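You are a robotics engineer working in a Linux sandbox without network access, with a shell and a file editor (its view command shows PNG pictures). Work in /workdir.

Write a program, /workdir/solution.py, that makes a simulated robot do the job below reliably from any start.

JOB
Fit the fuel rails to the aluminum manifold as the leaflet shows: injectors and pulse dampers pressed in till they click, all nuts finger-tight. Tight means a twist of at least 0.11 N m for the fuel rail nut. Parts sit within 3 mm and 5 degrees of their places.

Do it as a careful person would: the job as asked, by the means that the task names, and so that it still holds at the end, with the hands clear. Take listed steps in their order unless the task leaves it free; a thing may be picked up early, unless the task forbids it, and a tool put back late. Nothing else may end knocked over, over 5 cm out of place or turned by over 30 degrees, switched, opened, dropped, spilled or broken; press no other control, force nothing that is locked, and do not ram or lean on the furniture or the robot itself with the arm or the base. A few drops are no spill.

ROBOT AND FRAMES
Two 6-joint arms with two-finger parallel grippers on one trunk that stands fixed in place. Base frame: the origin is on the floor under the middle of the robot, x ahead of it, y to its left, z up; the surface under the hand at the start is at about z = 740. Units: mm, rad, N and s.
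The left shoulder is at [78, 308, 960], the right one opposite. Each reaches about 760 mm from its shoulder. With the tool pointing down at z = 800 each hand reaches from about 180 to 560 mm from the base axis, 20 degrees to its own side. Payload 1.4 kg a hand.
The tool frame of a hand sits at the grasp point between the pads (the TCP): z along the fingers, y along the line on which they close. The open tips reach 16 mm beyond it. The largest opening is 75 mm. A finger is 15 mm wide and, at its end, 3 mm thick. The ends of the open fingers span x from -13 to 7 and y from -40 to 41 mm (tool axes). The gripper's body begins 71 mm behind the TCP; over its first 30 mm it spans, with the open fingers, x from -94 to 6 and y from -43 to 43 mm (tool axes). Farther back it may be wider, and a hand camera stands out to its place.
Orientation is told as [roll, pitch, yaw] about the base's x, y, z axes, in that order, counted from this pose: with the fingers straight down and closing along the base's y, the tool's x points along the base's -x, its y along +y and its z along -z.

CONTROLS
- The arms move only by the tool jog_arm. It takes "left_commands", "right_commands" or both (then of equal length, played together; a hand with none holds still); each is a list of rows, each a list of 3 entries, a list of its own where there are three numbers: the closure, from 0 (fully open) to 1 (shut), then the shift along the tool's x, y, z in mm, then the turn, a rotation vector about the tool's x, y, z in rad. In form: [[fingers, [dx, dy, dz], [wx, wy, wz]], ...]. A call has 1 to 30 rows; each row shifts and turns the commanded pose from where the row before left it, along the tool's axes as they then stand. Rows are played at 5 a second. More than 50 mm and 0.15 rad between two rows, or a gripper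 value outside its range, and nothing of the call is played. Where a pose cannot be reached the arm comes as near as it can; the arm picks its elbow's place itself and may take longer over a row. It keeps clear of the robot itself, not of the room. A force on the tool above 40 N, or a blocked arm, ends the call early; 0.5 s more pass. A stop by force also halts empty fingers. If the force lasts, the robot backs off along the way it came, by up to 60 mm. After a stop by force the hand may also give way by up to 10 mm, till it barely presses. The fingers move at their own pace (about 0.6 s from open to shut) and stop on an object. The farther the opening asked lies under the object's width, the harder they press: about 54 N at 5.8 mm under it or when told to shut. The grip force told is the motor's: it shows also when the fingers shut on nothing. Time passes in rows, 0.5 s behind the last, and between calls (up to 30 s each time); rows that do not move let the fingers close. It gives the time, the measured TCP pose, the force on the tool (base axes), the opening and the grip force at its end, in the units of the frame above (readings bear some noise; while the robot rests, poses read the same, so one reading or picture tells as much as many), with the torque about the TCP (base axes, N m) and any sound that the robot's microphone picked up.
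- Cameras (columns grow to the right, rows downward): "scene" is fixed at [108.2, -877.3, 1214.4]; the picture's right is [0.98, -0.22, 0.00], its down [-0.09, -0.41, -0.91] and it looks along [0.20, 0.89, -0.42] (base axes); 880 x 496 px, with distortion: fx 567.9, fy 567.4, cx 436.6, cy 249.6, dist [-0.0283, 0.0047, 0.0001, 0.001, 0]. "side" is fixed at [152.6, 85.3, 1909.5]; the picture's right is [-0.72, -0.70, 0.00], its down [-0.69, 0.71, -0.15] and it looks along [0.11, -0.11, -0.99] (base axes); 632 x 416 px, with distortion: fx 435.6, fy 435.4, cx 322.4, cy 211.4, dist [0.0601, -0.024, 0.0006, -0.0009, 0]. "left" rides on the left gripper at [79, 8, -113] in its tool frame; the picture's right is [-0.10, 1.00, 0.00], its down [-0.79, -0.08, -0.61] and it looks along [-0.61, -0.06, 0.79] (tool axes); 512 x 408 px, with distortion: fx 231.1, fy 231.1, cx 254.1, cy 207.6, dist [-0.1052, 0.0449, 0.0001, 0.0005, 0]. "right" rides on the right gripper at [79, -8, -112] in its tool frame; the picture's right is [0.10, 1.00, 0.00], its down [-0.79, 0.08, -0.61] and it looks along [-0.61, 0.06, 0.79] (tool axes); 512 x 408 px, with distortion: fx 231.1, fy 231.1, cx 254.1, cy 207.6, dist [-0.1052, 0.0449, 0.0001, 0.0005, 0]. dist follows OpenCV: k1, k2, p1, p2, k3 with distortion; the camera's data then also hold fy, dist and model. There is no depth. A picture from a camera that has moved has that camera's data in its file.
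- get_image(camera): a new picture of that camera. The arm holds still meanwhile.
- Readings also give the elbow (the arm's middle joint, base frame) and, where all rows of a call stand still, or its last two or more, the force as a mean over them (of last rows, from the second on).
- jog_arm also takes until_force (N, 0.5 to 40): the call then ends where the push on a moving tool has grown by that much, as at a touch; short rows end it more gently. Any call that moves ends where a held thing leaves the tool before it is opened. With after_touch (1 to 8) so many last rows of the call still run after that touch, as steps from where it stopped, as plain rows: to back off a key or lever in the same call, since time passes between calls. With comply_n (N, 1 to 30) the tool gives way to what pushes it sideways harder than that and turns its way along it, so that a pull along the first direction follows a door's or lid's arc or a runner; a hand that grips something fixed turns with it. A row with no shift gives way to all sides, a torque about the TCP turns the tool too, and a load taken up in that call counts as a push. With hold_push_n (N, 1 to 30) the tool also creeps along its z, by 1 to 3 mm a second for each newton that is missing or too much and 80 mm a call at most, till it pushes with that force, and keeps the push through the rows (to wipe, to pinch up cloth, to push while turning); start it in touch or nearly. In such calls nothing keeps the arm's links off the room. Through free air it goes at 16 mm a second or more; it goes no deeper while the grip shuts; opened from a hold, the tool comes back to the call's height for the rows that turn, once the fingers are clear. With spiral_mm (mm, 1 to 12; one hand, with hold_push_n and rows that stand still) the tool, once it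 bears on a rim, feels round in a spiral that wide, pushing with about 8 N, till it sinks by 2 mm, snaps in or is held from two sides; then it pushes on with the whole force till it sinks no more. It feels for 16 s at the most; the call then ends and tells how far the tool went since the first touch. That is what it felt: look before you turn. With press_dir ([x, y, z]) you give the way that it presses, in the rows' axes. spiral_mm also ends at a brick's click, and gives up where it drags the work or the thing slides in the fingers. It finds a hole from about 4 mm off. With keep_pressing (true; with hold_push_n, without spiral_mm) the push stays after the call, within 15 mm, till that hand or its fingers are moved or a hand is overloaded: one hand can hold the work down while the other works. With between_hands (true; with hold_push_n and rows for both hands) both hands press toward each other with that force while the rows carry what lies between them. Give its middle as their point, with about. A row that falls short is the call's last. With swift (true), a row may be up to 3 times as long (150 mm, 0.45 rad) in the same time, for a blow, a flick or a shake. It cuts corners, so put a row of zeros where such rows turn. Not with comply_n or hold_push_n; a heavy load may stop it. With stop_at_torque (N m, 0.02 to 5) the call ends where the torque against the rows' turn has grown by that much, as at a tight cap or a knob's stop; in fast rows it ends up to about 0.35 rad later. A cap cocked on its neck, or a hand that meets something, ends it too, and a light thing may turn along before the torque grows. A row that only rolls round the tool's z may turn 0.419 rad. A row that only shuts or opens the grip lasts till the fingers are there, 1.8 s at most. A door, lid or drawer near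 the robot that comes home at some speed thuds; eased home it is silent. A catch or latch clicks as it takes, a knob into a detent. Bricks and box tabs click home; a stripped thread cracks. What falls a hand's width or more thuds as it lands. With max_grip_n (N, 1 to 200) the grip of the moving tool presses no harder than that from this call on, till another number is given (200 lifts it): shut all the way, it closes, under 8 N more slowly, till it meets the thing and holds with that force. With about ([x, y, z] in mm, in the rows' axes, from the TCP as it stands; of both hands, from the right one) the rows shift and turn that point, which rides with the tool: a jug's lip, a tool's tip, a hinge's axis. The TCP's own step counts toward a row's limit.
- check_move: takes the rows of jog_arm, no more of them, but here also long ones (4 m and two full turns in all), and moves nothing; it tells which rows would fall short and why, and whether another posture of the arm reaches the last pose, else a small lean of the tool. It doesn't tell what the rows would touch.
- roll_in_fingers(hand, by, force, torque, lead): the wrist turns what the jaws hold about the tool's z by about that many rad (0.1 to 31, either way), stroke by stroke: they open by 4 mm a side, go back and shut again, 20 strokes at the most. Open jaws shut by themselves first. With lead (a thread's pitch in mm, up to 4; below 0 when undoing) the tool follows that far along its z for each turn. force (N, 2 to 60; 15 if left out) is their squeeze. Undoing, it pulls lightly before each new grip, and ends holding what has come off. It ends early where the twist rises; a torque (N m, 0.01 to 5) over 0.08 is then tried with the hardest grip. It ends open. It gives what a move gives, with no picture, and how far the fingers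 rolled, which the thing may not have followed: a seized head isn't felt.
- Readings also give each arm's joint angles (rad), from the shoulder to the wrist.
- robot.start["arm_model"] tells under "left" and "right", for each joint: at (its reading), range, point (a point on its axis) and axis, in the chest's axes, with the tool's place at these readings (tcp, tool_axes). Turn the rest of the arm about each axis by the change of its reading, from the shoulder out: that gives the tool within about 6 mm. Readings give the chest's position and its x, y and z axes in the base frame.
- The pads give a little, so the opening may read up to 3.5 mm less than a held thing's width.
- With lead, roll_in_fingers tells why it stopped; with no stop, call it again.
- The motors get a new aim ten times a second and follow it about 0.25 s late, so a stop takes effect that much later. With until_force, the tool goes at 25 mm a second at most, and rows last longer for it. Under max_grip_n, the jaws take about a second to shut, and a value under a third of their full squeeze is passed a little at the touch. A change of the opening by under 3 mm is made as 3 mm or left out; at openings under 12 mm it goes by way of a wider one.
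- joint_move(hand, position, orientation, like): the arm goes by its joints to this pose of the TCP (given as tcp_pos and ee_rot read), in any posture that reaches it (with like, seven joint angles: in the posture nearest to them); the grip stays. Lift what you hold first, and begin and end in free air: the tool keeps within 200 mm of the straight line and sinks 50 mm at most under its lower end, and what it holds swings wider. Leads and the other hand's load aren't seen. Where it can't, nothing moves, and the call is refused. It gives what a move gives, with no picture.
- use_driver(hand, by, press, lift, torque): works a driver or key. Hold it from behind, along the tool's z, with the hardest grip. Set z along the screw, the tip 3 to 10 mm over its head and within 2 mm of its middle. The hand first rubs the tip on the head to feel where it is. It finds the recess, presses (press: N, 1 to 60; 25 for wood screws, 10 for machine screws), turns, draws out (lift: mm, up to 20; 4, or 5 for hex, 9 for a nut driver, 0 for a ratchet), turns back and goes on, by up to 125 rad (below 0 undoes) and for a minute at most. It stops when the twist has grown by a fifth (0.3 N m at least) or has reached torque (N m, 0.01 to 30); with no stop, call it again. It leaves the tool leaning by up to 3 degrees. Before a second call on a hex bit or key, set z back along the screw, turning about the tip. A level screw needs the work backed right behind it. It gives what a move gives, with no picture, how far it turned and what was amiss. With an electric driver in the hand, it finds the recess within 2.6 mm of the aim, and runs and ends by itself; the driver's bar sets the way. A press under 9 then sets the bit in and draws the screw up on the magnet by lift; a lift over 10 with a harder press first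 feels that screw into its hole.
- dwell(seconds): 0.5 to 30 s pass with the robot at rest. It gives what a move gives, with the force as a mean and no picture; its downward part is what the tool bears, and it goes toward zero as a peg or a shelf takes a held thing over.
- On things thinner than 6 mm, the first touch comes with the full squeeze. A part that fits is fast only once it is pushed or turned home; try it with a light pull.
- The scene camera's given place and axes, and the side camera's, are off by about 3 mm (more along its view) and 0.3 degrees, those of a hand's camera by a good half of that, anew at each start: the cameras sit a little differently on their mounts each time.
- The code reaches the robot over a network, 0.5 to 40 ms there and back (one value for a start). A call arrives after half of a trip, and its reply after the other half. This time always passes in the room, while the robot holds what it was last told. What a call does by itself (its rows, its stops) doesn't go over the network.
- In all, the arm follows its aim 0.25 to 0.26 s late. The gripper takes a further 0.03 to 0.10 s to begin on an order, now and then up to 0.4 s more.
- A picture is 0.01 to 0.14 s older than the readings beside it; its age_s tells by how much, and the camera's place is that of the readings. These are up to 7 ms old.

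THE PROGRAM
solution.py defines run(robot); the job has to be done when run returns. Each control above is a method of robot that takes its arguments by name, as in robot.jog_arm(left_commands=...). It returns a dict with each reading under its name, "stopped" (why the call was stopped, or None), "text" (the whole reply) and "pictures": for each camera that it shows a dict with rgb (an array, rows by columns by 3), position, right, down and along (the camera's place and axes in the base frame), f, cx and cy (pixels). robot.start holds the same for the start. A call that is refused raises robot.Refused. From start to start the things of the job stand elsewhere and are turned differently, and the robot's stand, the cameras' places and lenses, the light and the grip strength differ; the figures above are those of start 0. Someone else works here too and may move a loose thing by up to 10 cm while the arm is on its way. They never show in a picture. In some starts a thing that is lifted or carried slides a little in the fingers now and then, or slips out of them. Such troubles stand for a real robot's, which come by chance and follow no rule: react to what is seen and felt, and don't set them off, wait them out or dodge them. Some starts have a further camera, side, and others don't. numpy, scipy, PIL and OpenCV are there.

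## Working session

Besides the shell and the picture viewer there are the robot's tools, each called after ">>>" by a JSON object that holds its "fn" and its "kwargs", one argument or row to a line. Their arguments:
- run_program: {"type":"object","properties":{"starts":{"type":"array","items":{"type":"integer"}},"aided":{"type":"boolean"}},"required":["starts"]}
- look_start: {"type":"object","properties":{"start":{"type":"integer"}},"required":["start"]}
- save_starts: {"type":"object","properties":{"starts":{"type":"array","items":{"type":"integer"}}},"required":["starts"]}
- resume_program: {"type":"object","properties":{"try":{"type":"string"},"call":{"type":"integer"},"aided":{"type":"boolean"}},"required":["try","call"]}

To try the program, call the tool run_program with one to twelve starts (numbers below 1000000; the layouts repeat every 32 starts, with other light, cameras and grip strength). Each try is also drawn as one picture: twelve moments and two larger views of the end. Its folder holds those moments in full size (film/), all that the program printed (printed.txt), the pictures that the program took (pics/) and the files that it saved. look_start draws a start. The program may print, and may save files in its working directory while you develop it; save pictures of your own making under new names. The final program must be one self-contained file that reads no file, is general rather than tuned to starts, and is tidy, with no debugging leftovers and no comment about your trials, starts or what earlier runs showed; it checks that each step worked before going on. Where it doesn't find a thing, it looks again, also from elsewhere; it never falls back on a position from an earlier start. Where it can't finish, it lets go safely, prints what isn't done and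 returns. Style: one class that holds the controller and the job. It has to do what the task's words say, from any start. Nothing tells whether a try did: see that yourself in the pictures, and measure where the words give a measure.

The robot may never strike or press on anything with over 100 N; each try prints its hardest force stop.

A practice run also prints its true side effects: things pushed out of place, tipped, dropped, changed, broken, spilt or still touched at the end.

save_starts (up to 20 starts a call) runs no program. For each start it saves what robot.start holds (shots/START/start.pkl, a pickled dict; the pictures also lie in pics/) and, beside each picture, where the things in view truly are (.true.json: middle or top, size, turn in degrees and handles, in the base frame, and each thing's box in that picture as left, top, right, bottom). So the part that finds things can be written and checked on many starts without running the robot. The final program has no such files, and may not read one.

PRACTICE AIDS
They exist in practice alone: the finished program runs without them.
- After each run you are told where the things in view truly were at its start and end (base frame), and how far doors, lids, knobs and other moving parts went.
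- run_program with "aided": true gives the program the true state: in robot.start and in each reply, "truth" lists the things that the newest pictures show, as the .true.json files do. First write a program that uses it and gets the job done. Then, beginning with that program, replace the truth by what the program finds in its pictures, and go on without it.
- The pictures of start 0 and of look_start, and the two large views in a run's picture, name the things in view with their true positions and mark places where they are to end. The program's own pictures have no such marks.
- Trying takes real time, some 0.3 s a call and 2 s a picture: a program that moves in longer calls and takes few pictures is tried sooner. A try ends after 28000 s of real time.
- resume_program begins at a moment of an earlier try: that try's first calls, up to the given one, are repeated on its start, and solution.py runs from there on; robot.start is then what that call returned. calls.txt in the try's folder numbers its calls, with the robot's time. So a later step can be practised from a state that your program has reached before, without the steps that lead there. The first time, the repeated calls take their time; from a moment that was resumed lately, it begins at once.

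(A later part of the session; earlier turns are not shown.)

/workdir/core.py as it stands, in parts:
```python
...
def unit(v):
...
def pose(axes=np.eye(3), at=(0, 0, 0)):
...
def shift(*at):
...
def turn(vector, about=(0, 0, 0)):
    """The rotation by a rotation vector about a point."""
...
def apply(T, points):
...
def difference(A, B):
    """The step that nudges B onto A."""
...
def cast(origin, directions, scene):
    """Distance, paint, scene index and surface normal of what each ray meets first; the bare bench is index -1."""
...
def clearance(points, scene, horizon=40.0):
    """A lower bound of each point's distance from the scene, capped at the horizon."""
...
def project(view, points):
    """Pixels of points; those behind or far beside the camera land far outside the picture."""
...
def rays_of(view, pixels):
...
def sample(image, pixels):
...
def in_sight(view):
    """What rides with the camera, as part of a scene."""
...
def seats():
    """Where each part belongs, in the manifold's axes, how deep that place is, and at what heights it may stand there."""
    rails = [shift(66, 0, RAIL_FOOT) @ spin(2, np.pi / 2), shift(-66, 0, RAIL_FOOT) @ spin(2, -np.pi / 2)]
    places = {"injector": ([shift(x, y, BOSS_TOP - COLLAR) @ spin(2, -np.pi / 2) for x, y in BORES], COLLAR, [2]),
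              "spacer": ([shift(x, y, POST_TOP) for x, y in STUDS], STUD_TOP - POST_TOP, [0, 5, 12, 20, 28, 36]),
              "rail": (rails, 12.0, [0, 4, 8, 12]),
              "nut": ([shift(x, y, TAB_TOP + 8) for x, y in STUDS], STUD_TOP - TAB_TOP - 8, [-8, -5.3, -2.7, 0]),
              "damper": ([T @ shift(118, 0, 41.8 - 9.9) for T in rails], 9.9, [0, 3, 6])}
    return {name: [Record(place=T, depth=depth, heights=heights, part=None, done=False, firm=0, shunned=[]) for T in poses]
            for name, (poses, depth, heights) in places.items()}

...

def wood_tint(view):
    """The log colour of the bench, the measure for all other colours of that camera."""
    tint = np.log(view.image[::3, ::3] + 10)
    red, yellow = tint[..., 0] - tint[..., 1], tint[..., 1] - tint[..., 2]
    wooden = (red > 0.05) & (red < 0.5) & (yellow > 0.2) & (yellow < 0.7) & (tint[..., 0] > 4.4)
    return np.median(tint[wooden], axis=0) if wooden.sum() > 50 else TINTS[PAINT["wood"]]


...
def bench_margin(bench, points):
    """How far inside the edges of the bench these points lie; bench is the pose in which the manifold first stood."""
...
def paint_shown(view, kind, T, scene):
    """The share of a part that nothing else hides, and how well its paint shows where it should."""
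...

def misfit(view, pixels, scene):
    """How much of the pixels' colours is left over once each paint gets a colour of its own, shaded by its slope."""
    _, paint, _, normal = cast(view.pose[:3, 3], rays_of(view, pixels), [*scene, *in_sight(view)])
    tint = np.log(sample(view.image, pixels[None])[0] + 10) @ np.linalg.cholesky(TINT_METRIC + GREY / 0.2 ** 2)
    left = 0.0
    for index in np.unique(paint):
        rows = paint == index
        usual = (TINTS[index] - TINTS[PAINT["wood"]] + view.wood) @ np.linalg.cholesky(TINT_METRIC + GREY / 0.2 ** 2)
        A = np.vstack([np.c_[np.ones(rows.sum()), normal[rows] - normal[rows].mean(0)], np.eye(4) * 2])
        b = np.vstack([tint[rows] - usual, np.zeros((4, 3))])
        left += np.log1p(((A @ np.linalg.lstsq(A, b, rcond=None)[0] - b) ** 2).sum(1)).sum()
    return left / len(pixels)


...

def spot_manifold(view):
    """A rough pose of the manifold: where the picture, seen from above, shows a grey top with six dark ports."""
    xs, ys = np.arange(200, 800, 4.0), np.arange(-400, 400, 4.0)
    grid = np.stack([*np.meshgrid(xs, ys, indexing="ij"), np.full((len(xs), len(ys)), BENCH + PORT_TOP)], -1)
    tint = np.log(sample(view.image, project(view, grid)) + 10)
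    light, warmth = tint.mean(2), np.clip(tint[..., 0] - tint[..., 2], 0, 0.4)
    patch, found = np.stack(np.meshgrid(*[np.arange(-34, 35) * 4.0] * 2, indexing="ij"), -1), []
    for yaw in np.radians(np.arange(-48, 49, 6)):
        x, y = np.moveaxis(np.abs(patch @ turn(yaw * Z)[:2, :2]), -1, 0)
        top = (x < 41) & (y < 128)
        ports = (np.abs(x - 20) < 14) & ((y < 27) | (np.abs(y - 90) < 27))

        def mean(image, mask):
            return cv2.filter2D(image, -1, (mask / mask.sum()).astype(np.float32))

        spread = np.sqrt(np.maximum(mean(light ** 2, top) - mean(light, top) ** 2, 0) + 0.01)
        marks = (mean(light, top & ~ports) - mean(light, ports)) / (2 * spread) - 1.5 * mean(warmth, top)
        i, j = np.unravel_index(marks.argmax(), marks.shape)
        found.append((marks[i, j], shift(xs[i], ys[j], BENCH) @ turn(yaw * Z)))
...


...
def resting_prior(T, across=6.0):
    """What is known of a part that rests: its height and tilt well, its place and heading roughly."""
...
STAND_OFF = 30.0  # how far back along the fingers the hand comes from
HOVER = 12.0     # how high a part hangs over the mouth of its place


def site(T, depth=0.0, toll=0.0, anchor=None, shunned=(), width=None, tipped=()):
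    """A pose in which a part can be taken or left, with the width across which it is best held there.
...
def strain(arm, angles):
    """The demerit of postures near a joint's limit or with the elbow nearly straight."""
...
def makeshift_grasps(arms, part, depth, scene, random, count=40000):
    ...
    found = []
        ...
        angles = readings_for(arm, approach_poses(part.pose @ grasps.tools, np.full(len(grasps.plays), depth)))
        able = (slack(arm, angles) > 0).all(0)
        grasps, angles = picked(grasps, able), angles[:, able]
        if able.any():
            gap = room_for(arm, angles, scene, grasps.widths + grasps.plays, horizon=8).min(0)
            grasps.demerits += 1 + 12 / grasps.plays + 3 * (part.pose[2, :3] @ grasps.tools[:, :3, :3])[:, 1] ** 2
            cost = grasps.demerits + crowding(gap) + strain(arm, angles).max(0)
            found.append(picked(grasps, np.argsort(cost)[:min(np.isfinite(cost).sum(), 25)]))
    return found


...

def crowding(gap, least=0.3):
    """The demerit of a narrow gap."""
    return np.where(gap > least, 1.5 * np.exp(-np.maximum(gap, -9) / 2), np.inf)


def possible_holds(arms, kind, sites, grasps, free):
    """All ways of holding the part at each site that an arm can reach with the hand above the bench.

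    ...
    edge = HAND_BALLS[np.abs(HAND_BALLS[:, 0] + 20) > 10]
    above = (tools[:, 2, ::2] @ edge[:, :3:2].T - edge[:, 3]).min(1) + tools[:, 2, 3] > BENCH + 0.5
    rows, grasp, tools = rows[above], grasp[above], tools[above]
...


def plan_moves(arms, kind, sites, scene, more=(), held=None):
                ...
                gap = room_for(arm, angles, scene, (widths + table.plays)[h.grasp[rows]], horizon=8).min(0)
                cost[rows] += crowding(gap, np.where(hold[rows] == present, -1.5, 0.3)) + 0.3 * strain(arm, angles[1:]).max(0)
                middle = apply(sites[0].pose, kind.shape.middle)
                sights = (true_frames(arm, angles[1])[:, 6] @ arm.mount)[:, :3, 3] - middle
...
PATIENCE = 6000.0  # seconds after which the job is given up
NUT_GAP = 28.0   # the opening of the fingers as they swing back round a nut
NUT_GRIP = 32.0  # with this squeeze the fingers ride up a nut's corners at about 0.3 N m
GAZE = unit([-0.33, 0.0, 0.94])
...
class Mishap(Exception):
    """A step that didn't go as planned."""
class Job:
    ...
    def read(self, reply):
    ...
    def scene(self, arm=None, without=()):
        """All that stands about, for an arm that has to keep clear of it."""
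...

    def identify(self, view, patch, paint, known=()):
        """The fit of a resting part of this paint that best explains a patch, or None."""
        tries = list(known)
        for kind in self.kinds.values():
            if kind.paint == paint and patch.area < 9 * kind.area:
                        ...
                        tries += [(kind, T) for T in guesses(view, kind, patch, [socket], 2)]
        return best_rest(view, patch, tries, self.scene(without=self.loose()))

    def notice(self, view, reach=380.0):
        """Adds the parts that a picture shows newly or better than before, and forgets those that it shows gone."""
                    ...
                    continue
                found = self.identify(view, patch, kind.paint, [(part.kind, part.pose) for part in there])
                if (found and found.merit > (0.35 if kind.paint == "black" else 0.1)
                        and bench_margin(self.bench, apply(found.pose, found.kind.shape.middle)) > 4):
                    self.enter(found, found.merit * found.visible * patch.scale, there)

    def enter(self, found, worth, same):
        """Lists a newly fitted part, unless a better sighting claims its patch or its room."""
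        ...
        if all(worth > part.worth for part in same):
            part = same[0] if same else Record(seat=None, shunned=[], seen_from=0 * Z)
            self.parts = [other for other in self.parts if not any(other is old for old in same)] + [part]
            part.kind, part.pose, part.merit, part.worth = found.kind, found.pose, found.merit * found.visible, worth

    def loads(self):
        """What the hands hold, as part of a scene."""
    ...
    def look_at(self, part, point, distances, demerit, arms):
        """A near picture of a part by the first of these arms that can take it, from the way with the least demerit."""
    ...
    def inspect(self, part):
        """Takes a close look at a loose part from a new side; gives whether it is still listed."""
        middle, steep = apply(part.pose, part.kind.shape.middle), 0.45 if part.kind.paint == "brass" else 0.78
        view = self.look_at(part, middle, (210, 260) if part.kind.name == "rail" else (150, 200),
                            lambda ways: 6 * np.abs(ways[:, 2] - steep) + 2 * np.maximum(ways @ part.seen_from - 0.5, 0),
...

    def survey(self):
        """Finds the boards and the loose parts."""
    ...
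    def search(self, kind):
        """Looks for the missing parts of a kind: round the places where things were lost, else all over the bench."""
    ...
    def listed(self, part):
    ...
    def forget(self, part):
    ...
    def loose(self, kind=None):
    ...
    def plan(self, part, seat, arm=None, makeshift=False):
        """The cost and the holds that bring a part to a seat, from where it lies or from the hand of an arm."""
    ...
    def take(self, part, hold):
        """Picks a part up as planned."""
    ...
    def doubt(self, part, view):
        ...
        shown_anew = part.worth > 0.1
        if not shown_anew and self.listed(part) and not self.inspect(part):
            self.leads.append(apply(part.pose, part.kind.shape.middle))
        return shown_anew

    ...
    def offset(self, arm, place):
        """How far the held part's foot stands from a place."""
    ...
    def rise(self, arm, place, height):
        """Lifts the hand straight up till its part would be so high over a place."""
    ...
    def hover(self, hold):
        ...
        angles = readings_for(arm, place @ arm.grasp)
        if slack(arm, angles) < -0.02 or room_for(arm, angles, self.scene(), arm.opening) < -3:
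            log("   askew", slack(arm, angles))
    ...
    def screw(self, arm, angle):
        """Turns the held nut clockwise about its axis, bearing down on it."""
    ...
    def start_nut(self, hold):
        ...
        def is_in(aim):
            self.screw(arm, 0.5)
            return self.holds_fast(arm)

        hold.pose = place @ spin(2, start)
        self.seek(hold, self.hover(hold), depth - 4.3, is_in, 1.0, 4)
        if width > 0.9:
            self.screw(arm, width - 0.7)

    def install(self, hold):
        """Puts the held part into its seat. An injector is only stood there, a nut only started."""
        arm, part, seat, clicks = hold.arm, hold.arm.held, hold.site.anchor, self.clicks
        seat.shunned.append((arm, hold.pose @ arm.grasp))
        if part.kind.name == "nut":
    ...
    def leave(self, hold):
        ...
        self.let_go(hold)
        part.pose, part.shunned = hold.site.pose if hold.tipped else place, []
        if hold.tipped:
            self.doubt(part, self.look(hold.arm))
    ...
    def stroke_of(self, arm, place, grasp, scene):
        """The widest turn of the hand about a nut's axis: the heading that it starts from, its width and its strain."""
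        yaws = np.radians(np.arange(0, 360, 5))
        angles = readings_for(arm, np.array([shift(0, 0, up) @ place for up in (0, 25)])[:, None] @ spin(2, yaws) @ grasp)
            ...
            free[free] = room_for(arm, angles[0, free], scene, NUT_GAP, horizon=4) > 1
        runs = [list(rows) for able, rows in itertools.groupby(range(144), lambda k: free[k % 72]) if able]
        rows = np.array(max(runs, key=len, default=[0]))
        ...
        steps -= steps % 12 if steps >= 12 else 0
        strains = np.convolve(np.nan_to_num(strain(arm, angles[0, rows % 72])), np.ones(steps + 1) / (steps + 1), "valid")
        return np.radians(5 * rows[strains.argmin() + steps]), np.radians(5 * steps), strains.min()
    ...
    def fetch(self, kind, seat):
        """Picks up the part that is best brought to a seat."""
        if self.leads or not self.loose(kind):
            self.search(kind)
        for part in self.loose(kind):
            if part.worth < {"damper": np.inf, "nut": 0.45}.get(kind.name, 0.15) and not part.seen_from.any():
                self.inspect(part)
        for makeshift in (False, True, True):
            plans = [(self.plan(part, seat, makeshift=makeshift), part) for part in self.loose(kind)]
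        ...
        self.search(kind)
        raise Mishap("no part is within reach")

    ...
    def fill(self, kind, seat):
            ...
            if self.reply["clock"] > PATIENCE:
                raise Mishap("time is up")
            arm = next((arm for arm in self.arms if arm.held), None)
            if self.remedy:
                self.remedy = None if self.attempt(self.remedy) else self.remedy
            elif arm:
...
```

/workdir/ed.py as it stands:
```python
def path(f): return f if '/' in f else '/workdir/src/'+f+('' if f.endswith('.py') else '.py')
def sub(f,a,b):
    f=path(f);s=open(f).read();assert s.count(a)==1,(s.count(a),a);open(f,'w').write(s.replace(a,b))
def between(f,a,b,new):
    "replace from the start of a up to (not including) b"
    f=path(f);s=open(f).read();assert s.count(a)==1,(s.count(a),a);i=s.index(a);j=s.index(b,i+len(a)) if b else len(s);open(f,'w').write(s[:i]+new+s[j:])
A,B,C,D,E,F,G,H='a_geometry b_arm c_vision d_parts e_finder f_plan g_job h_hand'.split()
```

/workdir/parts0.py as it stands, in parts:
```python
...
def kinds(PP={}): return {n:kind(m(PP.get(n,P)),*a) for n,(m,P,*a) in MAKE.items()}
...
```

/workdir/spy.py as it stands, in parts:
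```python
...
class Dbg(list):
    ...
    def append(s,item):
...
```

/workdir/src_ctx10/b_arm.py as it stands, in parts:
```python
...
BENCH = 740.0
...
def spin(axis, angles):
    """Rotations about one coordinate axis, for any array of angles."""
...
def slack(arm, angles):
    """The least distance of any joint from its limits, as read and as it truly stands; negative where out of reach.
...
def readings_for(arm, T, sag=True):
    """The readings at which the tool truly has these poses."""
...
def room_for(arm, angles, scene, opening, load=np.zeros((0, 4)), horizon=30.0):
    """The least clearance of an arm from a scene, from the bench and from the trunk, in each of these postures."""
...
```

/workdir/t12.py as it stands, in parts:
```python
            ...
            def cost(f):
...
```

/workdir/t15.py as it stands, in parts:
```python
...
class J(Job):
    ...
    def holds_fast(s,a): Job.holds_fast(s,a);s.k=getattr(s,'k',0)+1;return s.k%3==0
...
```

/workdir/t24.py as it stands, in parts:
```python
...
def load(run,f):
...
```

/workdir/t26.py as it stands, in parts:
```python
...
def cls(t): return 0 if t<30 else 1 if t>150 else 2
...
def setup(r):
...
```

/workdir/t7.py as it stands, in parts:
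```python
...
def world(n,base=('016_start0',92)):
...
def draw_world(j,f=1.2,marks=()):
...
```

```bash
cd /workdir && rm -rf src_ctx11 && cp -r src src_ctx11 && cat > /tmp/e1.py <<'EOF'
from ed import *
between(E,'def misfit(view','def spot_manifold','''def evidence(view, pixels, scene):
    """How well a scene explains these pixels, as a log likelihood.

    Each paint gets a colour of its own, shaded by its slope. A bore in the brass of its first thing has to be dark.
    """
    _, paint, owner, normal = cast(view.pose[:3, 3], rays_of(view, pixels), [*scene, *in_sight(view)])
    tint, root = np.log(sample(view.image, pixels[None])[0] + 10), np.linalg.cholesky(TINT_METRIC + GREY / 0.2 ** 2)
    total = 0.0
    for index in np.unique(paint):
        rows = paint == index
        A = np.vstack([np.c_[np.ones(rows.sum()), normal[rows] - normal[rows].mean(0)], np.eye(4) * 2])
        b = np.vstack([(tint[rows] - TINTS[index] + TINTS[PAINT["wood"]] - view.wood) @ root, np.zeros((4, 3))])
        total -= 25 * np.log1p(((A @ np.linalg.lstsq(A, b, rcond=None)[0] - b) ** 2).sum(1)).sum() / len(pixels)
    bore, brass = (tint[(owner == 0) & (paint == PAINT[name])].mean(1) for name in ("hole", "brass"))
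    if len(bore) > 3 and len(brass):
        darkness = np.clip(np.median(brass) - np.median(bore), 0, 0.6) - 0.25
        total += (4 + 10 * abs(scene[0][1][2, 2])) * darkness * min(16 * len(bore) / len(brass), 1)
    return total


def guise(kind, T):
    """What a resting part is, and which way up it lies."""
    return kind.name, round(T[2, 2])


def best_rest(view, patch, tries, scene, support):
    """Fits each try (a kind and a resting pose) and gives the fit that explains the patch best, or None.

    Support tells how much earlier pictures speak for each guise; the fit bears it on, with this picture added.
    """
    fits = []
    for kind, T in tries:
        found = fit([view], kind.shape, T, resting_prior(T), scene, (round(2 + 3 * patch.scale), 4, 3, 2), most=200)
        found.visible, painted = paint_shown(view, kind, found.pose, scene)
        found.kind, found.merit = kind, found.score * painted
        base = np.r_[apply(found.pose, kind.shape.middle)[:2], apply(found.pose, kind.shape.corners)[:, 2].min()]
        rests = base[2] < BENCH + 8 or clearance(base[None], scene)[0] < 5
        if rests and found.visible > 0.25 and found.count > 8 and found.merit > (0.35 if kind.paint == "black" else 0.1):
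            fits.append(found)
    if not fits:
        return None
    corners = np.vstack([patch.pixels, *[project(view, apply(f.pose, f.kind.shape.corners)) for f in fits]])
    low, high = np.maximum(corners.min(0) - 3, 0), np.minimum(corners.max(0) + 3, view.size - 1)
    step = max(1.0, np.sqrt(np.prod(high - low) / 2500))
    window = np.stack(np.meshgrid(*[np.arange(a, b, step) for a, b in zip(low, high)]), -1).reshape(-1, 2)
    for found in fits:
        found.guise = guise(found.kind, found.pose)
        found.evidence = evidence(view, window, [(found.kind.shape, found.pose), *scene]) + 6 * np.log(found.merit + 0.05)
        if found.kind.paint == "brass":
            found.evidence = (found.evidence * min(patch.scale, 1.0) ** 2 + 0.6 * (found.guise[1] + support.get(found.guise, 0)))
    fits.sort(key=lambda found: found.evidence)
    fits[-1].support = {found.guise: max(found.evidence - fits[-1].evidence + SURE, 0) for found in fits}
    return fits[-1]


''')
sub(E,'''def wood_tint(view):''','''SURE = 12.0  # the most support that one guise of a part can have over another


def wood_tint(view):''')
sub(G,'''    def identify(self, view, patch, paint, known=()):
        """The fit of a resting part of this paint that best explains a patch, or None."""
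        tries = list(known)
''','''    def identify(self, view, patch, paint, known):
        """The fit of a resting part of this paint that best explains a patch, or None; known lists the part there."""
        tries = [(part.kind, part.pose) for part in known]
''')
sub(G,'''self.scene(without=self.loose()))

    def notice''','''self.scene(without=self.loose()), known[0].support if known else {})

    def notice''')
between(G,'''                found = self.identify(view, patch, kind.paint, [(part''','''                    self.enter(found''','''                found = self.identify(view, patch, kind.paint, there)
                if found and bench_margin(self.bench, apply(found.pose, found.kind.shape.middle)) > 4:
''')
sub(G,'''seen_from=0 * Z)''','''seen_from=[])''')
sub(G,'''found.merit * found.visible, worth
''','''found.merit * found.visible, worth
            part.support = found.support
''')
between(G,'''        view = self.look_at(part, middle, (210, 260)''','''    def survey''','''        sides = np.reshape(part.seen_from, (-1, 3)).T
        view = self.look_at(part, middle, (210, 260) if part.kind.name == "rail" else (150, 200),
                            lambda ways: 6 * np.abs(ways[:, 2] - steep) + 2 * np.maximum(ways @ sides - 0.5, 0).sum(1),
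                            sorted(self.arms, key=lambda arm: -arm.side * middle[1]))
        if view:
            part.worth = min(part.worth, 0.15)
            part.seen_from.append(unit(view.pose[:3, 3] - middle))
            self.notice(view)
        log("   inspect", part.kind.name, middle, round(part.worth, 2), {k: round(v) for k, v in part.support.items() if v})
        if part.worth <= 0.15:
            self.forget(part)
            self.leads.append(middle)
        return self.listed(part)

    def examine(self, paint):
        """Inspects the loose parts of a paint till it is clear what they are and how they lie."""
        for _ in range(3):
            for part in sorted(self.loose(), key=lambda part: part.pose[1, 3]):
                if part.kind.paint == paint and self.listed(part):
                    unclear = sum(part.support.values()) > SURE + 4
                    if len(part.seen_from) < (1 + 2 * unclear if paint == "brass" else part.worth < 0.15):
                        self.inspect(part)

''')
sub(G,'''steep = apply(part.pose, part.kind.shape.middle), 0.45 if''','''steep = apply(part.pose, part.kind.shape.middle), 0.52 if''')
sub(H,'''        if not shown_anew and self.listed(part) and not self.inspect(part):
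            self.leads.append(apply(part.pose, part.kind.shape.middle))
''','''        if not shown_anew and self.listed(part):
            self.inspect(part)
''')
between(H,'''        if self.leads or not self.loose(kind):''','''        for makeshift in (False''','''        self.examine(kind.paint)
        if self.leads or not self.loose(kind):
            self.search(kind)
            self.examine(kind.paint)
''')
between(H,'''        for part in self.loose(kind):
            self.inspect(part)
        self.search(kind)''','''        raise Mishap("no part is within reach")''','''        seat.misses += 1
        for part in self.loose(kind):
            self.inspect(part)
        if seat.misses % 3 == 2 and not self.leads:
            self.search(kind)
''')
sub(H,'''                raise Mishap("time is up")
''','''                raise Mishap("time is up")
            if seat.misses > 6:
                break
''')
sub(D,'''done=False, firm=0, shunned=[]) for T in poses]''','''done=False, firm=0, misses=0, shunned=[])
                   for T in poses]''')
sub(H,'''        part.pose, part.shunned = hold.site.pose if hold.tipped else place, []
''','''        part.pose, part.shunned, part.seen_from = hold.site.pose if hold.tipped else place, [], []
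        part.support = {guise(part.kind, part.pose): SURE / 2}
''')
sub(H,'''            self.screw(arm, 0.5)
            return self.holds_fast(arm)
''','''            self.screw(arm, 0.5)
            slid = self.offset(arm, place)[2] < -5.5
            log("      screwed", self.offset(arm, place))
            if self.holds_fast(arm):
                return True
            if slid:
                self.rise(arm, place, depth + HOVER)
                arm.grasp = arm.first_grasp = turn(np.pi * X, arm.held.kind.shape.middle) @ arm.grasp
                arm.way_out = None
                raise Mishap("the nut is upside down")
            return False
''')
# turning range in the planner
sub(F,'''def possible_holds(''','''def free_to_turn(arm, tools, scene):
    """In which of these poses the hand has room to turn a nut, to let go of it and to draw back."""
    angles = readings_for(arm, np.array([shift(0, 0, up) @ tools for up in (0, 25)]))
    free = (slack(arm, angles) > 0.035).all(0) & (angles[0, ..., 2] > -1.05)
    if free.any():
        free[free] = room_for(arm, angles[0, free], scene, NUT_GAP, horizon=4) > 1
    return free, angles[0]


def possible_holds(''')
sub(F,'''            able = (slack(arm, angles) > 0).all(0)
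            cost[rows[~able]] = np.inf
''','''            able = (slack(arm, angles) > 0).all(0)
            turned = able & (h.site[rows] == 1) & (kind.name == "nut")
            if turned.any():
                tools = h.poses[h.rows[rows[turned]]] @ spin(2, np.array([[-0.32], [0.32]])) @ grasps[h.grasp[rows[turned]]]
                able[turned] = free_to_turn(arm, tools, scene)[0].all(0)
            cost[rows[~able]] = np.inf
''')
between(H,'''        yaws = np.radians(np.arange(0, 360, 5))''','''        runs = [list(rows)''','''        free, angles = free_to_turn(arm, place @ spin(2, np.radians(np.arange(0, 360, 5))) @ grasp, scene)
''')
sub(H,'strain(arm, angles[0, rows % 72])','strain(arm, angles[rows % 72])')
sub(G,'''NUT_GAP = 28.0   # the opening of the fingers as they swing back round a nut
''','')
sub(F,'''HOVER = 12.0     # how high a part hangs over the mouth of its place
''','''HOVER = 12.0      # how high a part hangs over the mouth of its place
NUT_GAP = 28.0    # the opening of the fingers as they swing back round a nut
''')
EOF
PYTHONPATH=/workdir python3 /tmp/e1.py && sed -n 28,36p src/b_arm.py && cat t15.py | head -40; cat t23.py
```

```text
def spin(axis, angles):
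    """Rotations about one coordinate axis, for any array of angles."""
    T = np.tile(np.eye(4), np.shape(angles) + (1, 1))
    i, j = (axis + 1) % 3, (axis + 2) % 3
    T[..., i, i] = T[..., j, j] = np.cos(angles)
    T[..., j, i] = np.sin(angles)
    T[..., i, j] = -T[..., j, i]
    return T

"smoke test of the whole flow on the kinematic stand-in, with blind vision"
from t7 import *
from fake import Fake
n=int(sys.argv[1]);j=world(n);F=Fake(n)
for p in j.parts: p.seen_from=0*Z
for name,spots in(('damper',[(300,-420),(330,-480)]),('nut',[(380,-450),(260,-380),(420,-500),(300,330)])):
    k=j.kinds[name]
    for xy in spots[len(j.loose(k)):]: j.parts.append(Record(kind=k,pose=shift(*xy,740),seat=None,shunned=[],merit=1,worth=1,seen_from=0*Z))
V=view_at('034_start0',numbers('034_start0')[30],j.arms);V.wood=wood_tint(V)
class R:
    start=F.start;Refused=F.Refused;calls=0
    def jog_arm(s,**k):
        s.calls+=1;r=F.jog_arm(**k)
        for a in j.arms:
            if a.closure==1: r[a.name+'_gripper_width']=j.w
        if j.snap: r['text']='heard: snap';j.snap=0
        return r
j.robot=R();j.bench=j.manifold;j.clicks=0;j.leads=[];j.trouble=None;j.snap=0;j.w=12.5;j.read(F.start)
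for a in j.arms: a.command=a.tool;a.way_out=None;a.tries=0;a.held=None;a.friction=a.friction*.01
class J(Job):
    def look(s,arm): return V
    def confirm(s,p,v): return np.eye(4)
    def measure_grasp(s,*a): return True
    def anchor_seen(s,*a): return np.eye(4)
    def notice(s,v):
        for p in s.parts: p.worth=1
    def close_on(s,p,h,t): s.w=h.width;Job.close_on(s,p,h,t)
    def press(s,*a): s.snap=s.arms[0].held is None or 1;Job.press(s,*a);return -1
    def holds_fast(s,a): Job.holds_fast(s,a);s.k=getattr(s,'k',0)+1;return s.k%3==0
    def sight_seated(s,seat,v):
        p=seat.part
        try: Job.sight_seated(s,seat,v)
        except Mishap: s.leads=[];s.parts.append(p);seat.part=p
        p.pose=s.manifold@seat.place@shift(0,0,seat.heights[0]+3*(p.kind.name=='rail'));return np.eye(4)
    def tighten(s,seat):
        s.w=12.5;s.attempt(Job.tighten,s,seat);seat.done=True
    def get_bearings(s): pass
j.__class__=J;j.remedy=None;core.keep=lambda v:0
for name,row in j.seats.items():
    for seat in row[:len(row)//2]: j.fill(j.kinds[name],seat)
from t7 import *
# plans for non-upright brass parts beside the tray: every layout's tray edge, each rest
def prep(j,name):
    for other in j.kinds:
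        if other==name: break
        for s in j.seats[other]:
            p=(j.loose(j.kinds[other]) or [None])[0]
            if p: p.pose=j.manifold@s.place;p.seat=s;s.part=p
rnd=np.random.default_rng(int(sys.argv[3]) if len(sys.argv)>3 else 0)
for n in eval(sys.argv[1]):
  for name in sys.argv[2].split(','):
    j=world(n);prep(j,name);k=j.kinds[name];j.parts=[p for p in j.parts if p.seat];B=j.boards[1][1]
    for edge in range(4):
      for r in (2,1):
        out=SPINS[6*edge,:3,0];al=np.cross(Z,out);gap=(7 if name=='nut' else 15)+(r==1)*(10 if name=='nut' else 15)
        c=B[:3,3]+out*(abs(out[:2])@TRAY.half+gap)+al*rnd.uniform(-90,90)
        T=swing(k.rests[r].up,Z)
        if r==2: T=spin(2,heading(out)-heading(T[:3,2])+rnd.normal(0,.1))@T
        p=Record(kind=k,pose=set_down(k,T,c),seat=None,shunned=[],merit=1,worth=1);j.parts.append(p)
        s=j.seats[name][rnd.integers(len(j.seats[name]))];t=time.time()
        cost,H=j.plan(p,s);m=''
        if not H: cost,H=j.plan(p,s,makeshift=True);m='m'
        print(n,name,'edge',edge,'side' if r==2 else 'flip',c[:2].round(),m,round(cost,1),' | '.join(tell(h).split(' w')[0] for h in H),f'{time.time()-t:.0f}s',flush=True)
        j.parts.pop()
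```

```bash
cd /workdir && sed -i 's/seen_from=0\*Z/seen_from=[Z]*3,support={}/; s/for p in j.parts: p.seen_from=\[Z\]\*3,support={}/for p in j.parts: p.seen_from=[Z]*3;p.support={}/' t15.py && cat > t31.py <<'EOF'
from t26 import *
def one(r):
    j,v=setup(r);f=j.identify(v,r['patch'],'brass',[])
    return f and (f.guise,sum(f.support.values())-12)
if __name__=='__main__':
    S=[r for r,f in pickle.load(open('brass37f.pkl','rb')) if 'nut' in r['t']['name'] and r['patch'].scale>1.1]
    F=mp.Pool(2).map(one,S,8);C=np.zeros((3,5),int);U=[]
    for r,f in zip(S,F):
        c=4 if not f else 3 if f[0][0]!='nut' else {1:0,-1:1,0:2}[f[0][1]];t=cls(r['t']['tilt']);C[t,c]+=1
        if f and c!=t: print(r['run'][9:],r['n'],t,f)
        elif f: U.append((t,f[1]>4))
    print(C,[np.mean([u for t,u in U if t==k]) for k in range(3)])
EOF
time python3 t31.py; (time python3 t15.py 3 | grep "PLAN\|MISHAP\|Error\|RANGE" | tail -14 | cut -c1-160) 2>&1 | grep -v "^$\|user\|sys"
```

```text
14 97 0 (('nut', 0), np.float64(4.883553767545102))
20 96 2 (('damper', 0), np.float64(21.962752562602688))
20 104 0 (('nut', -1), np.float64(15.193030140630356))
20 106 2 (('damper', -1), np.float64(11.115963148564383))
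20 126 2 (('damper', -1), np.float64(21.56899292245255))
20 128 2 (('nut', 1), np.float64(24.38443257795705))
25 102 0 (('nut', 0), np.float64(13.069583898717486))
27 96 0 (('nut', -1), np.float64(5.057057098737722))
3 126 2 (('nut', -1), np.float64(12.845421619650814))
30 89 0 (('nut', -1), np.float64(14.28106421127891))
30 104 0 (('nut', -1), np.float64(13.664163240725514))
[[95  4  2  0  3]
 [ 0 13  0  0  0]
 [ 1  1 69  3  3]] [np.float64(0.6), np.float64(1.0), np.float64(0.7246376811594203)]
Traceback (most recent call last):
  File "/workdir/t15.py", line 40, in <module>
    for seat in row[:len(row)//2]: j.fill(j.kinds[name],seat)
                                   ~~~~~~^^^^^^^^^^^^^^^^^^^^
  File "/workdir/core.py", line 2540, in fill
    raise Mishap(self.trouble)
core.Mishap: the nut isn't tight
1406 #816 PLAN nut [22.05 14.54 14.53] r@[ 395 -522] t99 l49 w16.2 | r@[268   3] t34 l16 w16.2 | l@[270   0] t0 l12 w14.2 | l@seat[490  45] t0 l12 w14.2
1416 #824 PLAN 19.8 r@[ 395 -522] t79 l29 w16.2 | r@[ 395 -522] t99 l49 w16.2 | r@[268   3] t34 l16 w16.2 | l@[270   0] t0 l12 w14.2 | l@seat[490  45] t0 l12 w1
1424 #829 PLAN nut [22.05 14.54 14.53] r@[ 395 -522] t99 l49 w16.2 | r@[268   3] t34 l16 w16.2 | l@[270   0] t0 l12 w14.2 | l@seat[490  45] t0 l12 w14.2
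1434 #837 PLAN 19.8 r@[ 395 -522] t79 l29 w16.2 | r@[ 395 -522] t99 l49 w16.2 | r@[268   3] t34 l16 w16.2 | l@[270   0] t0 l12 w14.2 | l@seat[490  45] t0 l12 w1
1442 #842 PLAN nut [22.05 14.54 14.53] r@[ 395 -522] t99 l49 w16.2 | r@[268   3] t34 l16 w16.2 | l@[270   0] t0 l12 w14.2 | l@seat[490  45] t0 l12 w14.2
1452 #850 PLAN 19.8 r@[ 395 -522] t79 l29 w16.2 | r@[ 395 -522] t99 l49 w16.2 | r@[268   3] t34 l16 w16.2 | l@[270   0] t0 l12 w14.2 | l@seat[490  45] t0 l12 w1
1459 #855 PLAN nut [22.05 14.54 14.53] r@[ 395 -522] t99 l49 w16.2 | r@[268   3] t34 l16 w16.2 | l@[270   0] t0 l12 w14.2 | l@seat[490  45] t0 l12 w14.2
1469 #863 PLAN 19.9 r@[ 395 -522] t79 l29 w16.2 | r@[ 395 -522] t99 l49 w16.2 | r@[268   3] t34 l16 w16.2 | l@[270   0] t0 l12 w14.2 | l@seat[490  45] t0 l12 w1
1476 #868 PLAN nut [22.05 14.54 14.53] r@[ 395 -522] t99 l49 w16.2 | r@[268   3] t34 l16 w16.2 | l@[270   0] t0 l12 w14.2 | l@seat[490  45] t0 l12 w14.2
1486 #876 PLAN 19.8 r@[ 395 -522] t79 l29 w16.2 | r@[ 395 -522] t99 l49 w16.2 | r@[268   3] t34 l16 w16.2 | l@[270   0] t0 l12 w14.2 | l@seat[490  45] t0 l12 w1
1493 #881 PLAN nut [22.05 14.54 14.53] r@[ 395 -522] t99 l49 w16.2 | r@[268   3] t34 l16 w16.2 | l@[270   0] t0 l12 w14.2 | l@seat[490  45] t0 l12 w14.2
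1503 #889 PLAN 19.9 r@[ 395 -522] t79 l29 w16.2 | r@[ 395 -522] t99 l49 w16.2 | r@[268   3] t34 l16 w16.2 | l@[270   0] t0 l12 w14.2 | l@seat[490  45] t0 l12 w1
1510 #894 PLAN nut [22.05 14.54 14.53] r@[ 395 -522] t99 l49 w16.2 | r@[268   3] t34 l16 w16.2 | l@[270   0] t0 l12 w14.2 | l@seat[490  45] t0 l12 w14.2
1520 #902 PLAN 19.9 r@[ 395 -522] t79 l29 w16.2 | r@[ 395 -522] t99 l49 w16.2 | r@[268   3] t34 l16 w16.2 | l@[270   0] t0 l12 w14.2 | l@seat[490  45] t0 l12 w1
real	2m7.979s
real	0m38.271s
user	1m14.178s
sys	0m0.735s
```

```bash
cd /workdir && cat > /tmp/dbg.py <<'EOF'
import sys;sys.argv=['',3];sys.path.insert(0,'/workdir')
src=open('/workdir/t15.py').read().split("for name,row in j.seats.items()")[0];exec(src)
from t7 import *
for other in ('injector','spacer','rail'):
    for s in j.seats[other]:
        p=j.loose(j.kinds[other])[0];p.pose=j.manifold@s.place;p.seat=s;s.part=p
k=j.kinds['nut'];p=[p for p in j.loose(k) if p.pose[2,2]<.5][0];s=j.seats['nut'][1]
c,H=j.plan(p,s);print(c,*map(tell,H));h=H[0];a=h.arm;j.take(p,h);print(difference(a.grasp,h.grasp))
for g in (h.grasp,a.grasp):
    print('room',room_for(a,readings_for(a,H[1].pose@g),j.scene(),h.width+9),slack(a,readings_for(a,H[1].pose@g)))
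    a.grasp=g;c,H2=j.plan(p,s,a);print(c,*map(tell,H2))
EOF
python3 /tmp/dbg.py 2>&1 | tail -8 | cut -c1-220
```

```text
   9 #4       settle 2 [ 0.84 -2.25  3.21]
  13 #7       settle 2 [ 1.02 -1.96  2.52]
  14 #8    shut 16.2 16.2 18 [ 0.92 -1.02  3.05]
[ 2.8   0.   -1.54  0.    0.    0.  ]
room 0.5550045101242715 1.119459051663558
10.110367155578052 r@[270 162] t34 l44 w16.2 l@[270 165] t0 l24 w14.2 l@seat[490  45] t0 l24 w14.2
room -2.291133611509841 1.1205985339626099
inf
```

```bash
cd /workdir && cat > /tmp/e2.py <<'EOF'
from ed import *
sub(F,'''+ tools[:, 2, 3] > BENCH + 0.5''','''+ tools[:, 2, 3] > BENCH + 0.5 - 4.5 * free[grasp]''')
sub(F,'''                cost[rows] += crowding(gap, np.where(hold[rows] == present, -1.5, 0.3)) + 0.3 * strain(arm, angles[1:]).max(0)
''','''                gap += (hold[rows] == present) * np.where(h.site[rows] == 1, 1.8, 4.0)
                cost[rows] += crowding(gap) + 0.3 * strain(arm, angles[1:]).max(0)
''')
sub(F,'''def crowding(gap, least=0.3):''','''def crowding(gap):''')
sub(F,'''gap > least,''','''gap > 0.3,''')
sub(H,'''self.scene(), arm.opening) < -3:''','''self.scene(), arm.opening) < (-3 if hold.site.depth else -7):''')
EOF
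PYTHONPATH=/workdir python3 /tmp/e2.py; (python3 /tmp/dbg.py 2>&1 | tail -2 | cut -c1-220) & (time python3 t15.py 3 | grep "PLAN\|MISHAP\|Error\|RANGE" | tail -8 | cut -c1-160) 2>&1 | grep -v "^$\|user\|sys"; wait; cat exp_half.py
```

```text
room -2.291133611509841 1.1205985339626099
9.612142839196762 r@[270 162] t34 l44 w16.2 l@[270 165] t0 l24 w14.2 l@seat[490  45] t0 l24 w14.2
1265 #713 PLAN nut [22.05 14.54 14.74] r@[ 275 -525] t99 l49 w16.2 | r@[268   3] t34 l16 w16.2 | l@[270   0] t0 l12 w14.2 | l@seat[490  45] t0 l12 w14.2
1281 #722 PLAN 9.4 r@[268   3] t34 l16 w16.2 | l@[270   0] t0 l12 w14.2 | l@seat[490  45] t0 l12 w14.2
1308 #731 PLAN nut [22.05  6.68 14.74] l@[270   0] t0 l12 w14.2 | l@seat[490  45] t0 l12 w14.2
1322 #741 PLAN 3.4 l@seat[490  45] t0 l12 w14.2
1322 #741 RANGE [390. 120.]
1388 #774 MISHAP tighten the fingers don't get round the nut
1390 #776 PLAN damper [3.96 3.96] r@[ 330 -480] t0 l40 w30.3 | r@seat[466 118] t0 l40 w30.3
1407 #784 PLAN 1.5 r@seat[466 118] t0 l40 w30.3
real	0m57.852s
from spy import *
LIMIT=3100
FAR=(9,14,4,5,27,0)
class J(Job):
    def attempt(s,*a):
        try: r=Job.attempt(s,*a)
        except Exception: traceback.print_exc();r=False;s.bad=getattr(s,'bad',0)+3
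        s.bad=getattr(s,'bad',0)+(not r)
        if s.bad>16: raise KeyboardInterrupt
        return r
    def sight_seated(s,seat,view):
        p=(s.manifold@seat.place)[:3,3]
        for t in s.robot.truth or []:
            if seat.part.kind.name in t['name'] and ('nut' in t['name'])==(seat.part.kind.name=='nut') and np.hypot(*(np.array(t['centre'][:2])-p[:2]))<25: log('   TRUE',t['name'],t['centre'],t['foot_top_z'],t['yaw'],t['tilt'])
        return Job.sight_seated(s,seat,view)
    def plan(s,part,seat,arm=None,makeshift=False):
        c,h=Job.plan(s,part,seat,arm,makeshift)
        return c+(30 if part.kind.name=='damper' and not arm and part.pose[2,2]>.8 and not getattr(part,'mine',0) else 0),h
    def take(s,part,hold): part.mine=1;Job.take(s,part,hold)
    def assemble(s):
        s.get_bearings();checkpoint(s,'bearings');k=int(start_no() not in FAR)
        for name,row in s.seats.items():
            n=len(row)//2
            for seat in row[k*n:k*n+n]: s.fill(s.kinds[name],seat)
            checkpoint(s,name)
def run(robot):
    j=J(Spy(robot));core.JOB[0]=j;core.DEBUG=Dbg()
    try: j.run()
    except Exception: traceback.print_exc()
    log('END',round(time.time()-core.T0),'s real',round(time.process_time()),'s cpu')
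```

```bash
cd /workdir && export OMP_NUM_THREADS=1 OPENBLAS_NUM_THREADS=1; (python3 t7.py "[8,14,31,4,16]" injector,spacer,rail,nut > /tmp/p1.txt 2>&1 &  python3 t7.py "[11,9,29,19]" injector,spacer,rail,nut > /tmp/p2.txt 2>&1; wait); cat /tmp/p1.txt /tmp/p2.txt; python3 - <<'EOF'
from t7 import *
cv2.imwrite('v/a.png',np.vstack([draw_world(world(n),.8) for n in (8,11)])[...,::-1])
EOF
```

```text
8 [ 550. -100.] 11 11 13 m 19 m INF[709.  66.] m INF[690. -66.] | 4 4 4 m 12 | 4 4 | 7 9 6 6 | 14s
14 [550. 100.] 11 11 12 m 15 m 19 m INF[685. 136.] | 4 4 4 4 | 4 4 | 8 7 7 8 | 17s
31 [550. 100.] 11 11 12 m 15 m 17 m INF[677. 177.] | 4 4 4 4 | 4 4 | 8 7 7 7 | 20s
4 [500.  50.] 11 11 6 17 17 m 15 | 4 4 4 6 | 4 4 | 7 7 6 7 | 21s
16 [500.  -0.] 11 11 12 12 m 16 m 18 | 4 4 4 4 | 4 4 | 7 7 6 14 | 19s
11 [ 500. -100.] 11 17 m 15 m 16 m 21 m 21 | 4 4 4 m INF[633. -98.] | 4 4 | 7 7 6 6 | 32s
9 [550.  50.] 12 11 12 m 21 m 16 m 18 | 4 4 4 4 | 4 4 | 9 7 7 7 | 17s
29 [500.  50.] 11 11 12 m 16 m 19 m 17 | 4 4 4 5 | 4 4 | 7 7 6 7 | 18s
19 [ 500. -100.] 11 11 11 m 16 m 17 m 16 | 4 4 4 4 | 4 4 | 7 7 6 6 | 21s
```

View /workdir/v/a.png

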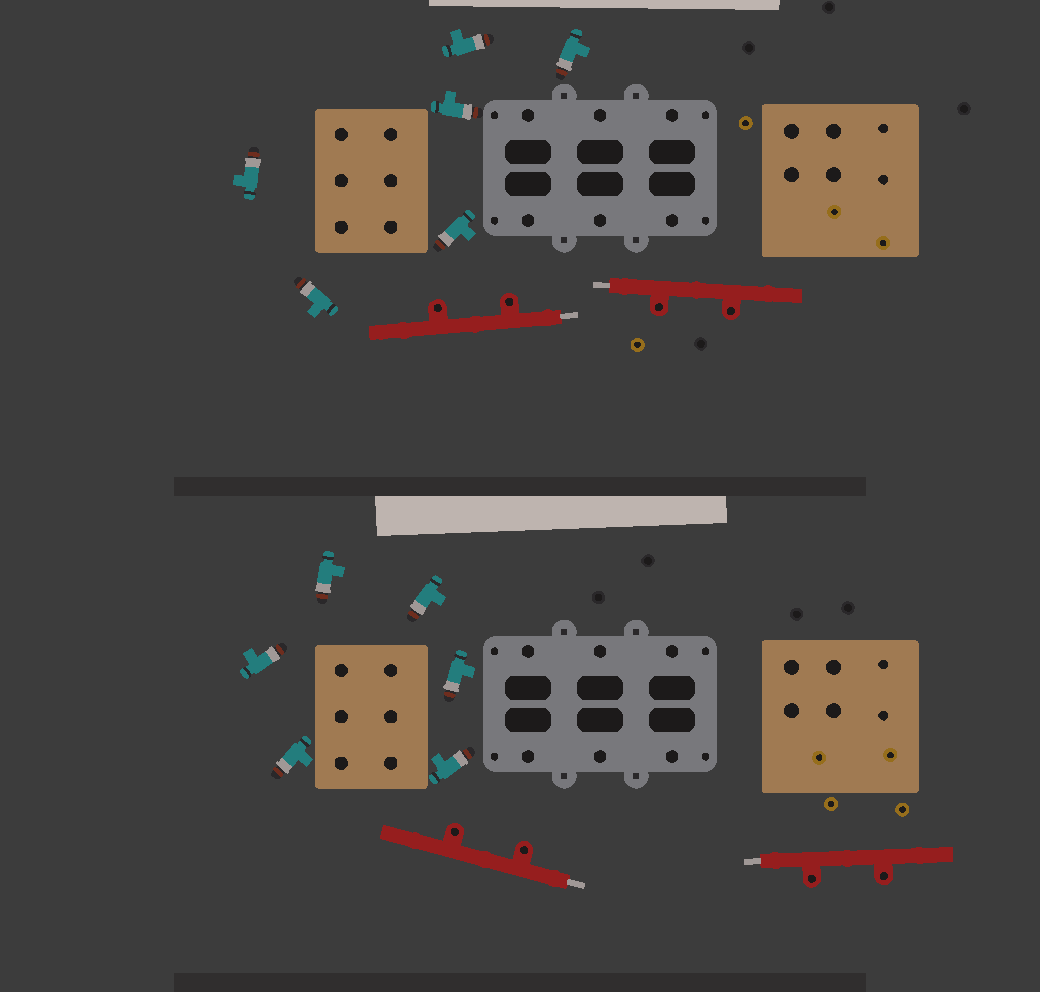

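```bash
cd /workdir && sed -n 55,125p src/b_arm.py; sed -n 139,189p src/b_arm.py; cat > t32.py <<'EOF'
from t7 import *
CASES=[(8,(690,-66)),(8,(709,66)),(14,(685,136)),(31,(677,177)),(11,(633,-98))]
for n,xy in CASES[int(sys.argv[1])::2]:
    j=world(n);p=min(j.parts,key=lambda p:np.hypot(*(apply(p.pose,p.kind.shape.middle)[:2]-xy)));s=j.seats[p.kind.name][0];out=[]
    M=j.manifold
    for dx in (0,-20,-40):
        j.manifold=shift(dx,0,0)@M
        out.append([round(float(j.plan(p,s,makeshift=m)[0])) if np.isfinite(j.plan(p,s,makeshift=m)[0]) else '-' for m in ()]+[float(np.round(j.plan(p,s,makeshift=m)[0])) for m in (0,1,1,1)])
    print(n,xy,*out,flush=True)
EOF
export OMP_NUM_THREADS=1 OPENBLAS_NUM_THREADS=1; python3 t32.py 0 & python3 t32.py 1; wait
```

```text
def backward(side, T):
    """The joint angles for any array of tool poses; NaN where out of reach."""
    wrist = T @ inverse(FLANGE)
    x, y, z = np.moveaxis(wrist[..., :3, 3] - shoulder(side), -1, 0)
    pan = np.arctan2(y, x)
    M = spin(2, -pan) @ wrist
    pitch = np.arctan2(M[..., 0, 2], M[..., 2, 2])
    out, up = np.hypot(x, y) - 20 + 74 * np.sin(pitch), z + 74 * np.cos(pitch)
    span = np.hypot(out, up)
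    cosine = (264 ** 2 + span ** 2 - 245 ** 2 - 60 ** 2) / (2 * 264 * span)
    lift = np.arctan2(out, up) - np.arccos(np.where(np.abs(cosine) < 1, cosine, np.nan))
    slope = np.arctan2(60, 245) - np.arctan2(up - 264 * np.cos(lift), out - 264 * np.sin(lift))
    return np.stack([pan, lift, slope - lift, pitch - slope, -np.arcsin(np.clip(M[..., 1, 2], -1, 1)),
                     np.arctan2(M[..., 1, 0], M[..., 1, 1])], -1)


def slack(arm, angles):
    """The least distance of any joint from its limits, as read and as it truly stands; negative where out of reach.

    An offset that folds the wrist in leaves the elbow straighter and the wrist nearer its stop than they read.
    """
    fold = max(arm.errors[9], 0.0)
    true = angles + arm.errors[6:12]
    true[..., 2] -= 0.8 * fold
    true[..., 3] += 0.42 * fold / np.maximum(np.sin(angles[..., 2] + STRAIGHT), 0.1)
    room = np.minimum(np.minimum(angles, true) - LOWEST, HIGHEST - np.maximum(angles, true))
    return np.nan_to_num(room.min(-1), nan=-1.0)


def joint_axes(chain):
    return np.stack([chain[..., k, :3, axis] for k, (axis, _) in enumerate(JOINTS)], -2)


def torques(chain, point, force):
    """The joints' torques, in N m, from a force at a point."""
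    return (joint_axes(chain) * np.cross(point[..., None, :] - chain[..., :6, :3, 3], force)).sum(-1) / 1000


def weight_torques(side, angles):
    chain = frames(side, angles)
    return sum(torques(chain, (chain[..., link, :3, :] @ np.r_[place, 1]), -9.81 * mass * Z) * (np.arange(6) <= link)
               for link, mass, place in MASSES)


def joint_lag(arm, angles, ways, load=0.0):
    """How far the joints trail their commands as they move in these ways, with further torques to bear."""
    weight = weight_torques(arm.side, angles)
    friction = arm.friction + 0.16 * np.abs(weight - load) / JOINT_STIFFNESS
    return arm.droop + (load - 0.03 * weight) / JOINT_STIFFNESS + ways * friction


def true_base(arm, errors):
    return shift(errors[:3]) @ turn(errors[3:6], shoulder(arm.side))


def true_frames(arm, angles, pull=0.0, errors=None):
    """Where the arm truly is at these readings; pull is each motor's way of pulling, from -1 to 1."""
    errors = arm.errors if errors is None else errors
    bend = errors[6:12] + errors[12:18] * weight_torques(arm.side, angles) + errors[18:24] * pull
    return true_base(arm, errors) @ frames(arm.side, angles + bend)


def true_mount(arm, errors=None):
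    return nudged(arm.mount, (arm.errors if errors is None else errors)[24:])


def readings_for(arm, T, sag=True):
    """The readings at which the tool truly has these poses."""
    angles = backward(arm.side, inverse(true_base(arm, arm.errors)) @ T) - arm.errors[6:12]
    return angles - arm.errors[12:18] * weight_torques(arm.side, angles) if sag else angles

FINGER = np.array([(14.7, 6.6, -5.0, 2.8), (-4, 7.1, -20.0, 5.3), (-22, 7.7, -31.6, 10.2),
                   (-44, 8.3, -52.0, 18.9), (-58, 8.7, -76.0, 21.0), (-71, 9.1, -90.0, 20.0)])
PALM = body([slab("robot", 51, 43, -92, -68, place=shift(-39, 0, 0)), rod("robot", 29, -200, -90, shift(-44, 0, 0))], 8)
FINGER_SHAPES = [body([solid("robot", [(x, side * y, z) for z, *xs, thick in pair for x in xs for y in (0, thick)])
                       for pair in zip(FINGER, FINGER[1:])]) for side in (-1, 1)]


def hand_scene(T, opening):
    return [(PALM, T)] + [(shape, T @ shift(0, side * opening / 2, 0)) for side, shape in zip((-1, 1), FINGER_SHAPES)]


def finger_balls():
    """Balls (x, y, z, radius) that fill the finger on the +y side, from its face outward."""
    balls = []
    for z in (13.3, 9, 4, -2, -9, -17, -27, -39, -52, -64):
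        front, back, thick = (np.interp(-z, -FINGER[:, 0], FINGER[:, k]) for k in (1, 2, 3))
        count = int((front - back - thick) / (thick + 1.5)) + 2
        balls += [(x, thick / 2, z, thick / 2) for x in np.linspace(back + 0.6 * thick, front - thick / 2, count)]
    return np.array(balls + [(x, 1.5, 14.6, 1.5) for x in (-5, 5)] + [(-84, 10, -63, 11)])


FINGER_BALLS = finger_balls()
HAND_BALLS = np.vstack([FINGER_BALLS * [1, -1, 1, 1], FINGER_BALLS,
                        [(x, y, -80, 15) for x in np.linspace(-79, 0, 4) for y in np.linspace(-31, 31, 4)],
                        [(-44, 0, z, 33) for z in (-110, -140, -170)],
                        [(x, x / 10, -128 + x / 9, 10) for x in (0, 20, 40, 60)], [(83, 8, -119, 20)]])
BALL_TRAVEL = np.sign(HAND_BALLS[:, 1]) * (np.arange(len(HAND_BALLS)) < 2 * len(FINGER_BALLS)) / 2
LINK_BALLS = [(1, (0, 0, z), 45) for z in (150, 210, 264)] + [
    (2, (x, 0, 60), 40) for x in (20, 75, 130, 185, 245)] + [(3, (0, 0, -40), 42), (3, (0, 0, -74), 42)]
LINK_SHAPES = [(1, body([rod("robot", 45, -30, 300, sides=8)], 99)),
               (2, body([rod("robot", 42, -30, 285, shift(0, 0, 55) @ turn(Y * np.pi / 2), 8)], 99)),
               (3, body([rod("robot", 45, -110, 30, sides=8)], 99)),
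               (6, body([slab("robot", 52, 20, -145, -98, place=shift(52, 0, 0))], 99))]
HAND_GUARD = body([lathe("robot", [(-200, 75), (-70, 75), (15, 45)], shift(-20, 0, 0), 12)], 99)
TRUNK = body([slab("robot", 121, 432, 794, 857, place=shift(42, 0, 0)), rod("robot", 40, 857, 1900, shift(-53, 0, 0), 8),
              *[rod("robot", 48, 857, 990, shift(60, y, 0), 12) for y in (-300, 300)]], 99)


def arm_balls(side, chain, opening, load=np.zeros((0, 4))):
    """Centres and radii of the balls of an arm and its load, for any array of postures.

    The radii hold a margin that grows with the distance from the fingertips.
    """
    hand = (HAND_BALLS[:, :3] + np.multiply.outer(np.multiply.outer(opening, BALL_TRAVEL), Y)) * [1, side, 1]
    axes, origin = np.swapaxes(chain[..., 6, :3, :3], -1, -2), chain[..., 6, None, :3, 3]
    centres = [hand @ axes + origin, load[:, :3] @ axes + origin]
    centres += [(chain[..., link, :3, :] @ np.r_[place, 1])[..., None, :] for link, place, _ in LINK_BALLS]
    margin = 0.045 * np.maximum(np.linalg.norm(HAND_BALLS[:, :3], axis=1) - 15, 0)
    return np.concatenate(centres, -2), np.r_[HAND_BALLS[:, 3] + margin, load[:, 3], [r for _, _, r in LINK_BALLS]]


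8 (690, -66) [inf, inf, inf, inf] [inf, inf, inf, inf] [inf, inf, inf, inf]
8 (709, 66) [inf, 20.0, 30.0, 21.0] [inf, inf, inf, inf] [inf, inf, 25.0, inf]
14 (685, 136) [inf, inf, inf, inf] [inf, 26.0, 23.0, 24.0] [inf, 23.0, 23.0, 22.0]
31 (677, 177) [inf, inf, 28.0, inf] [inf, inf, inf, inf] [inf, inf, inf, inf]
11 (633, -98) [inf, inf, inf, inf] [5.0, 5.0, 5.0, 5.0] [4.0, 4.0, 4.0, 4.0]
```

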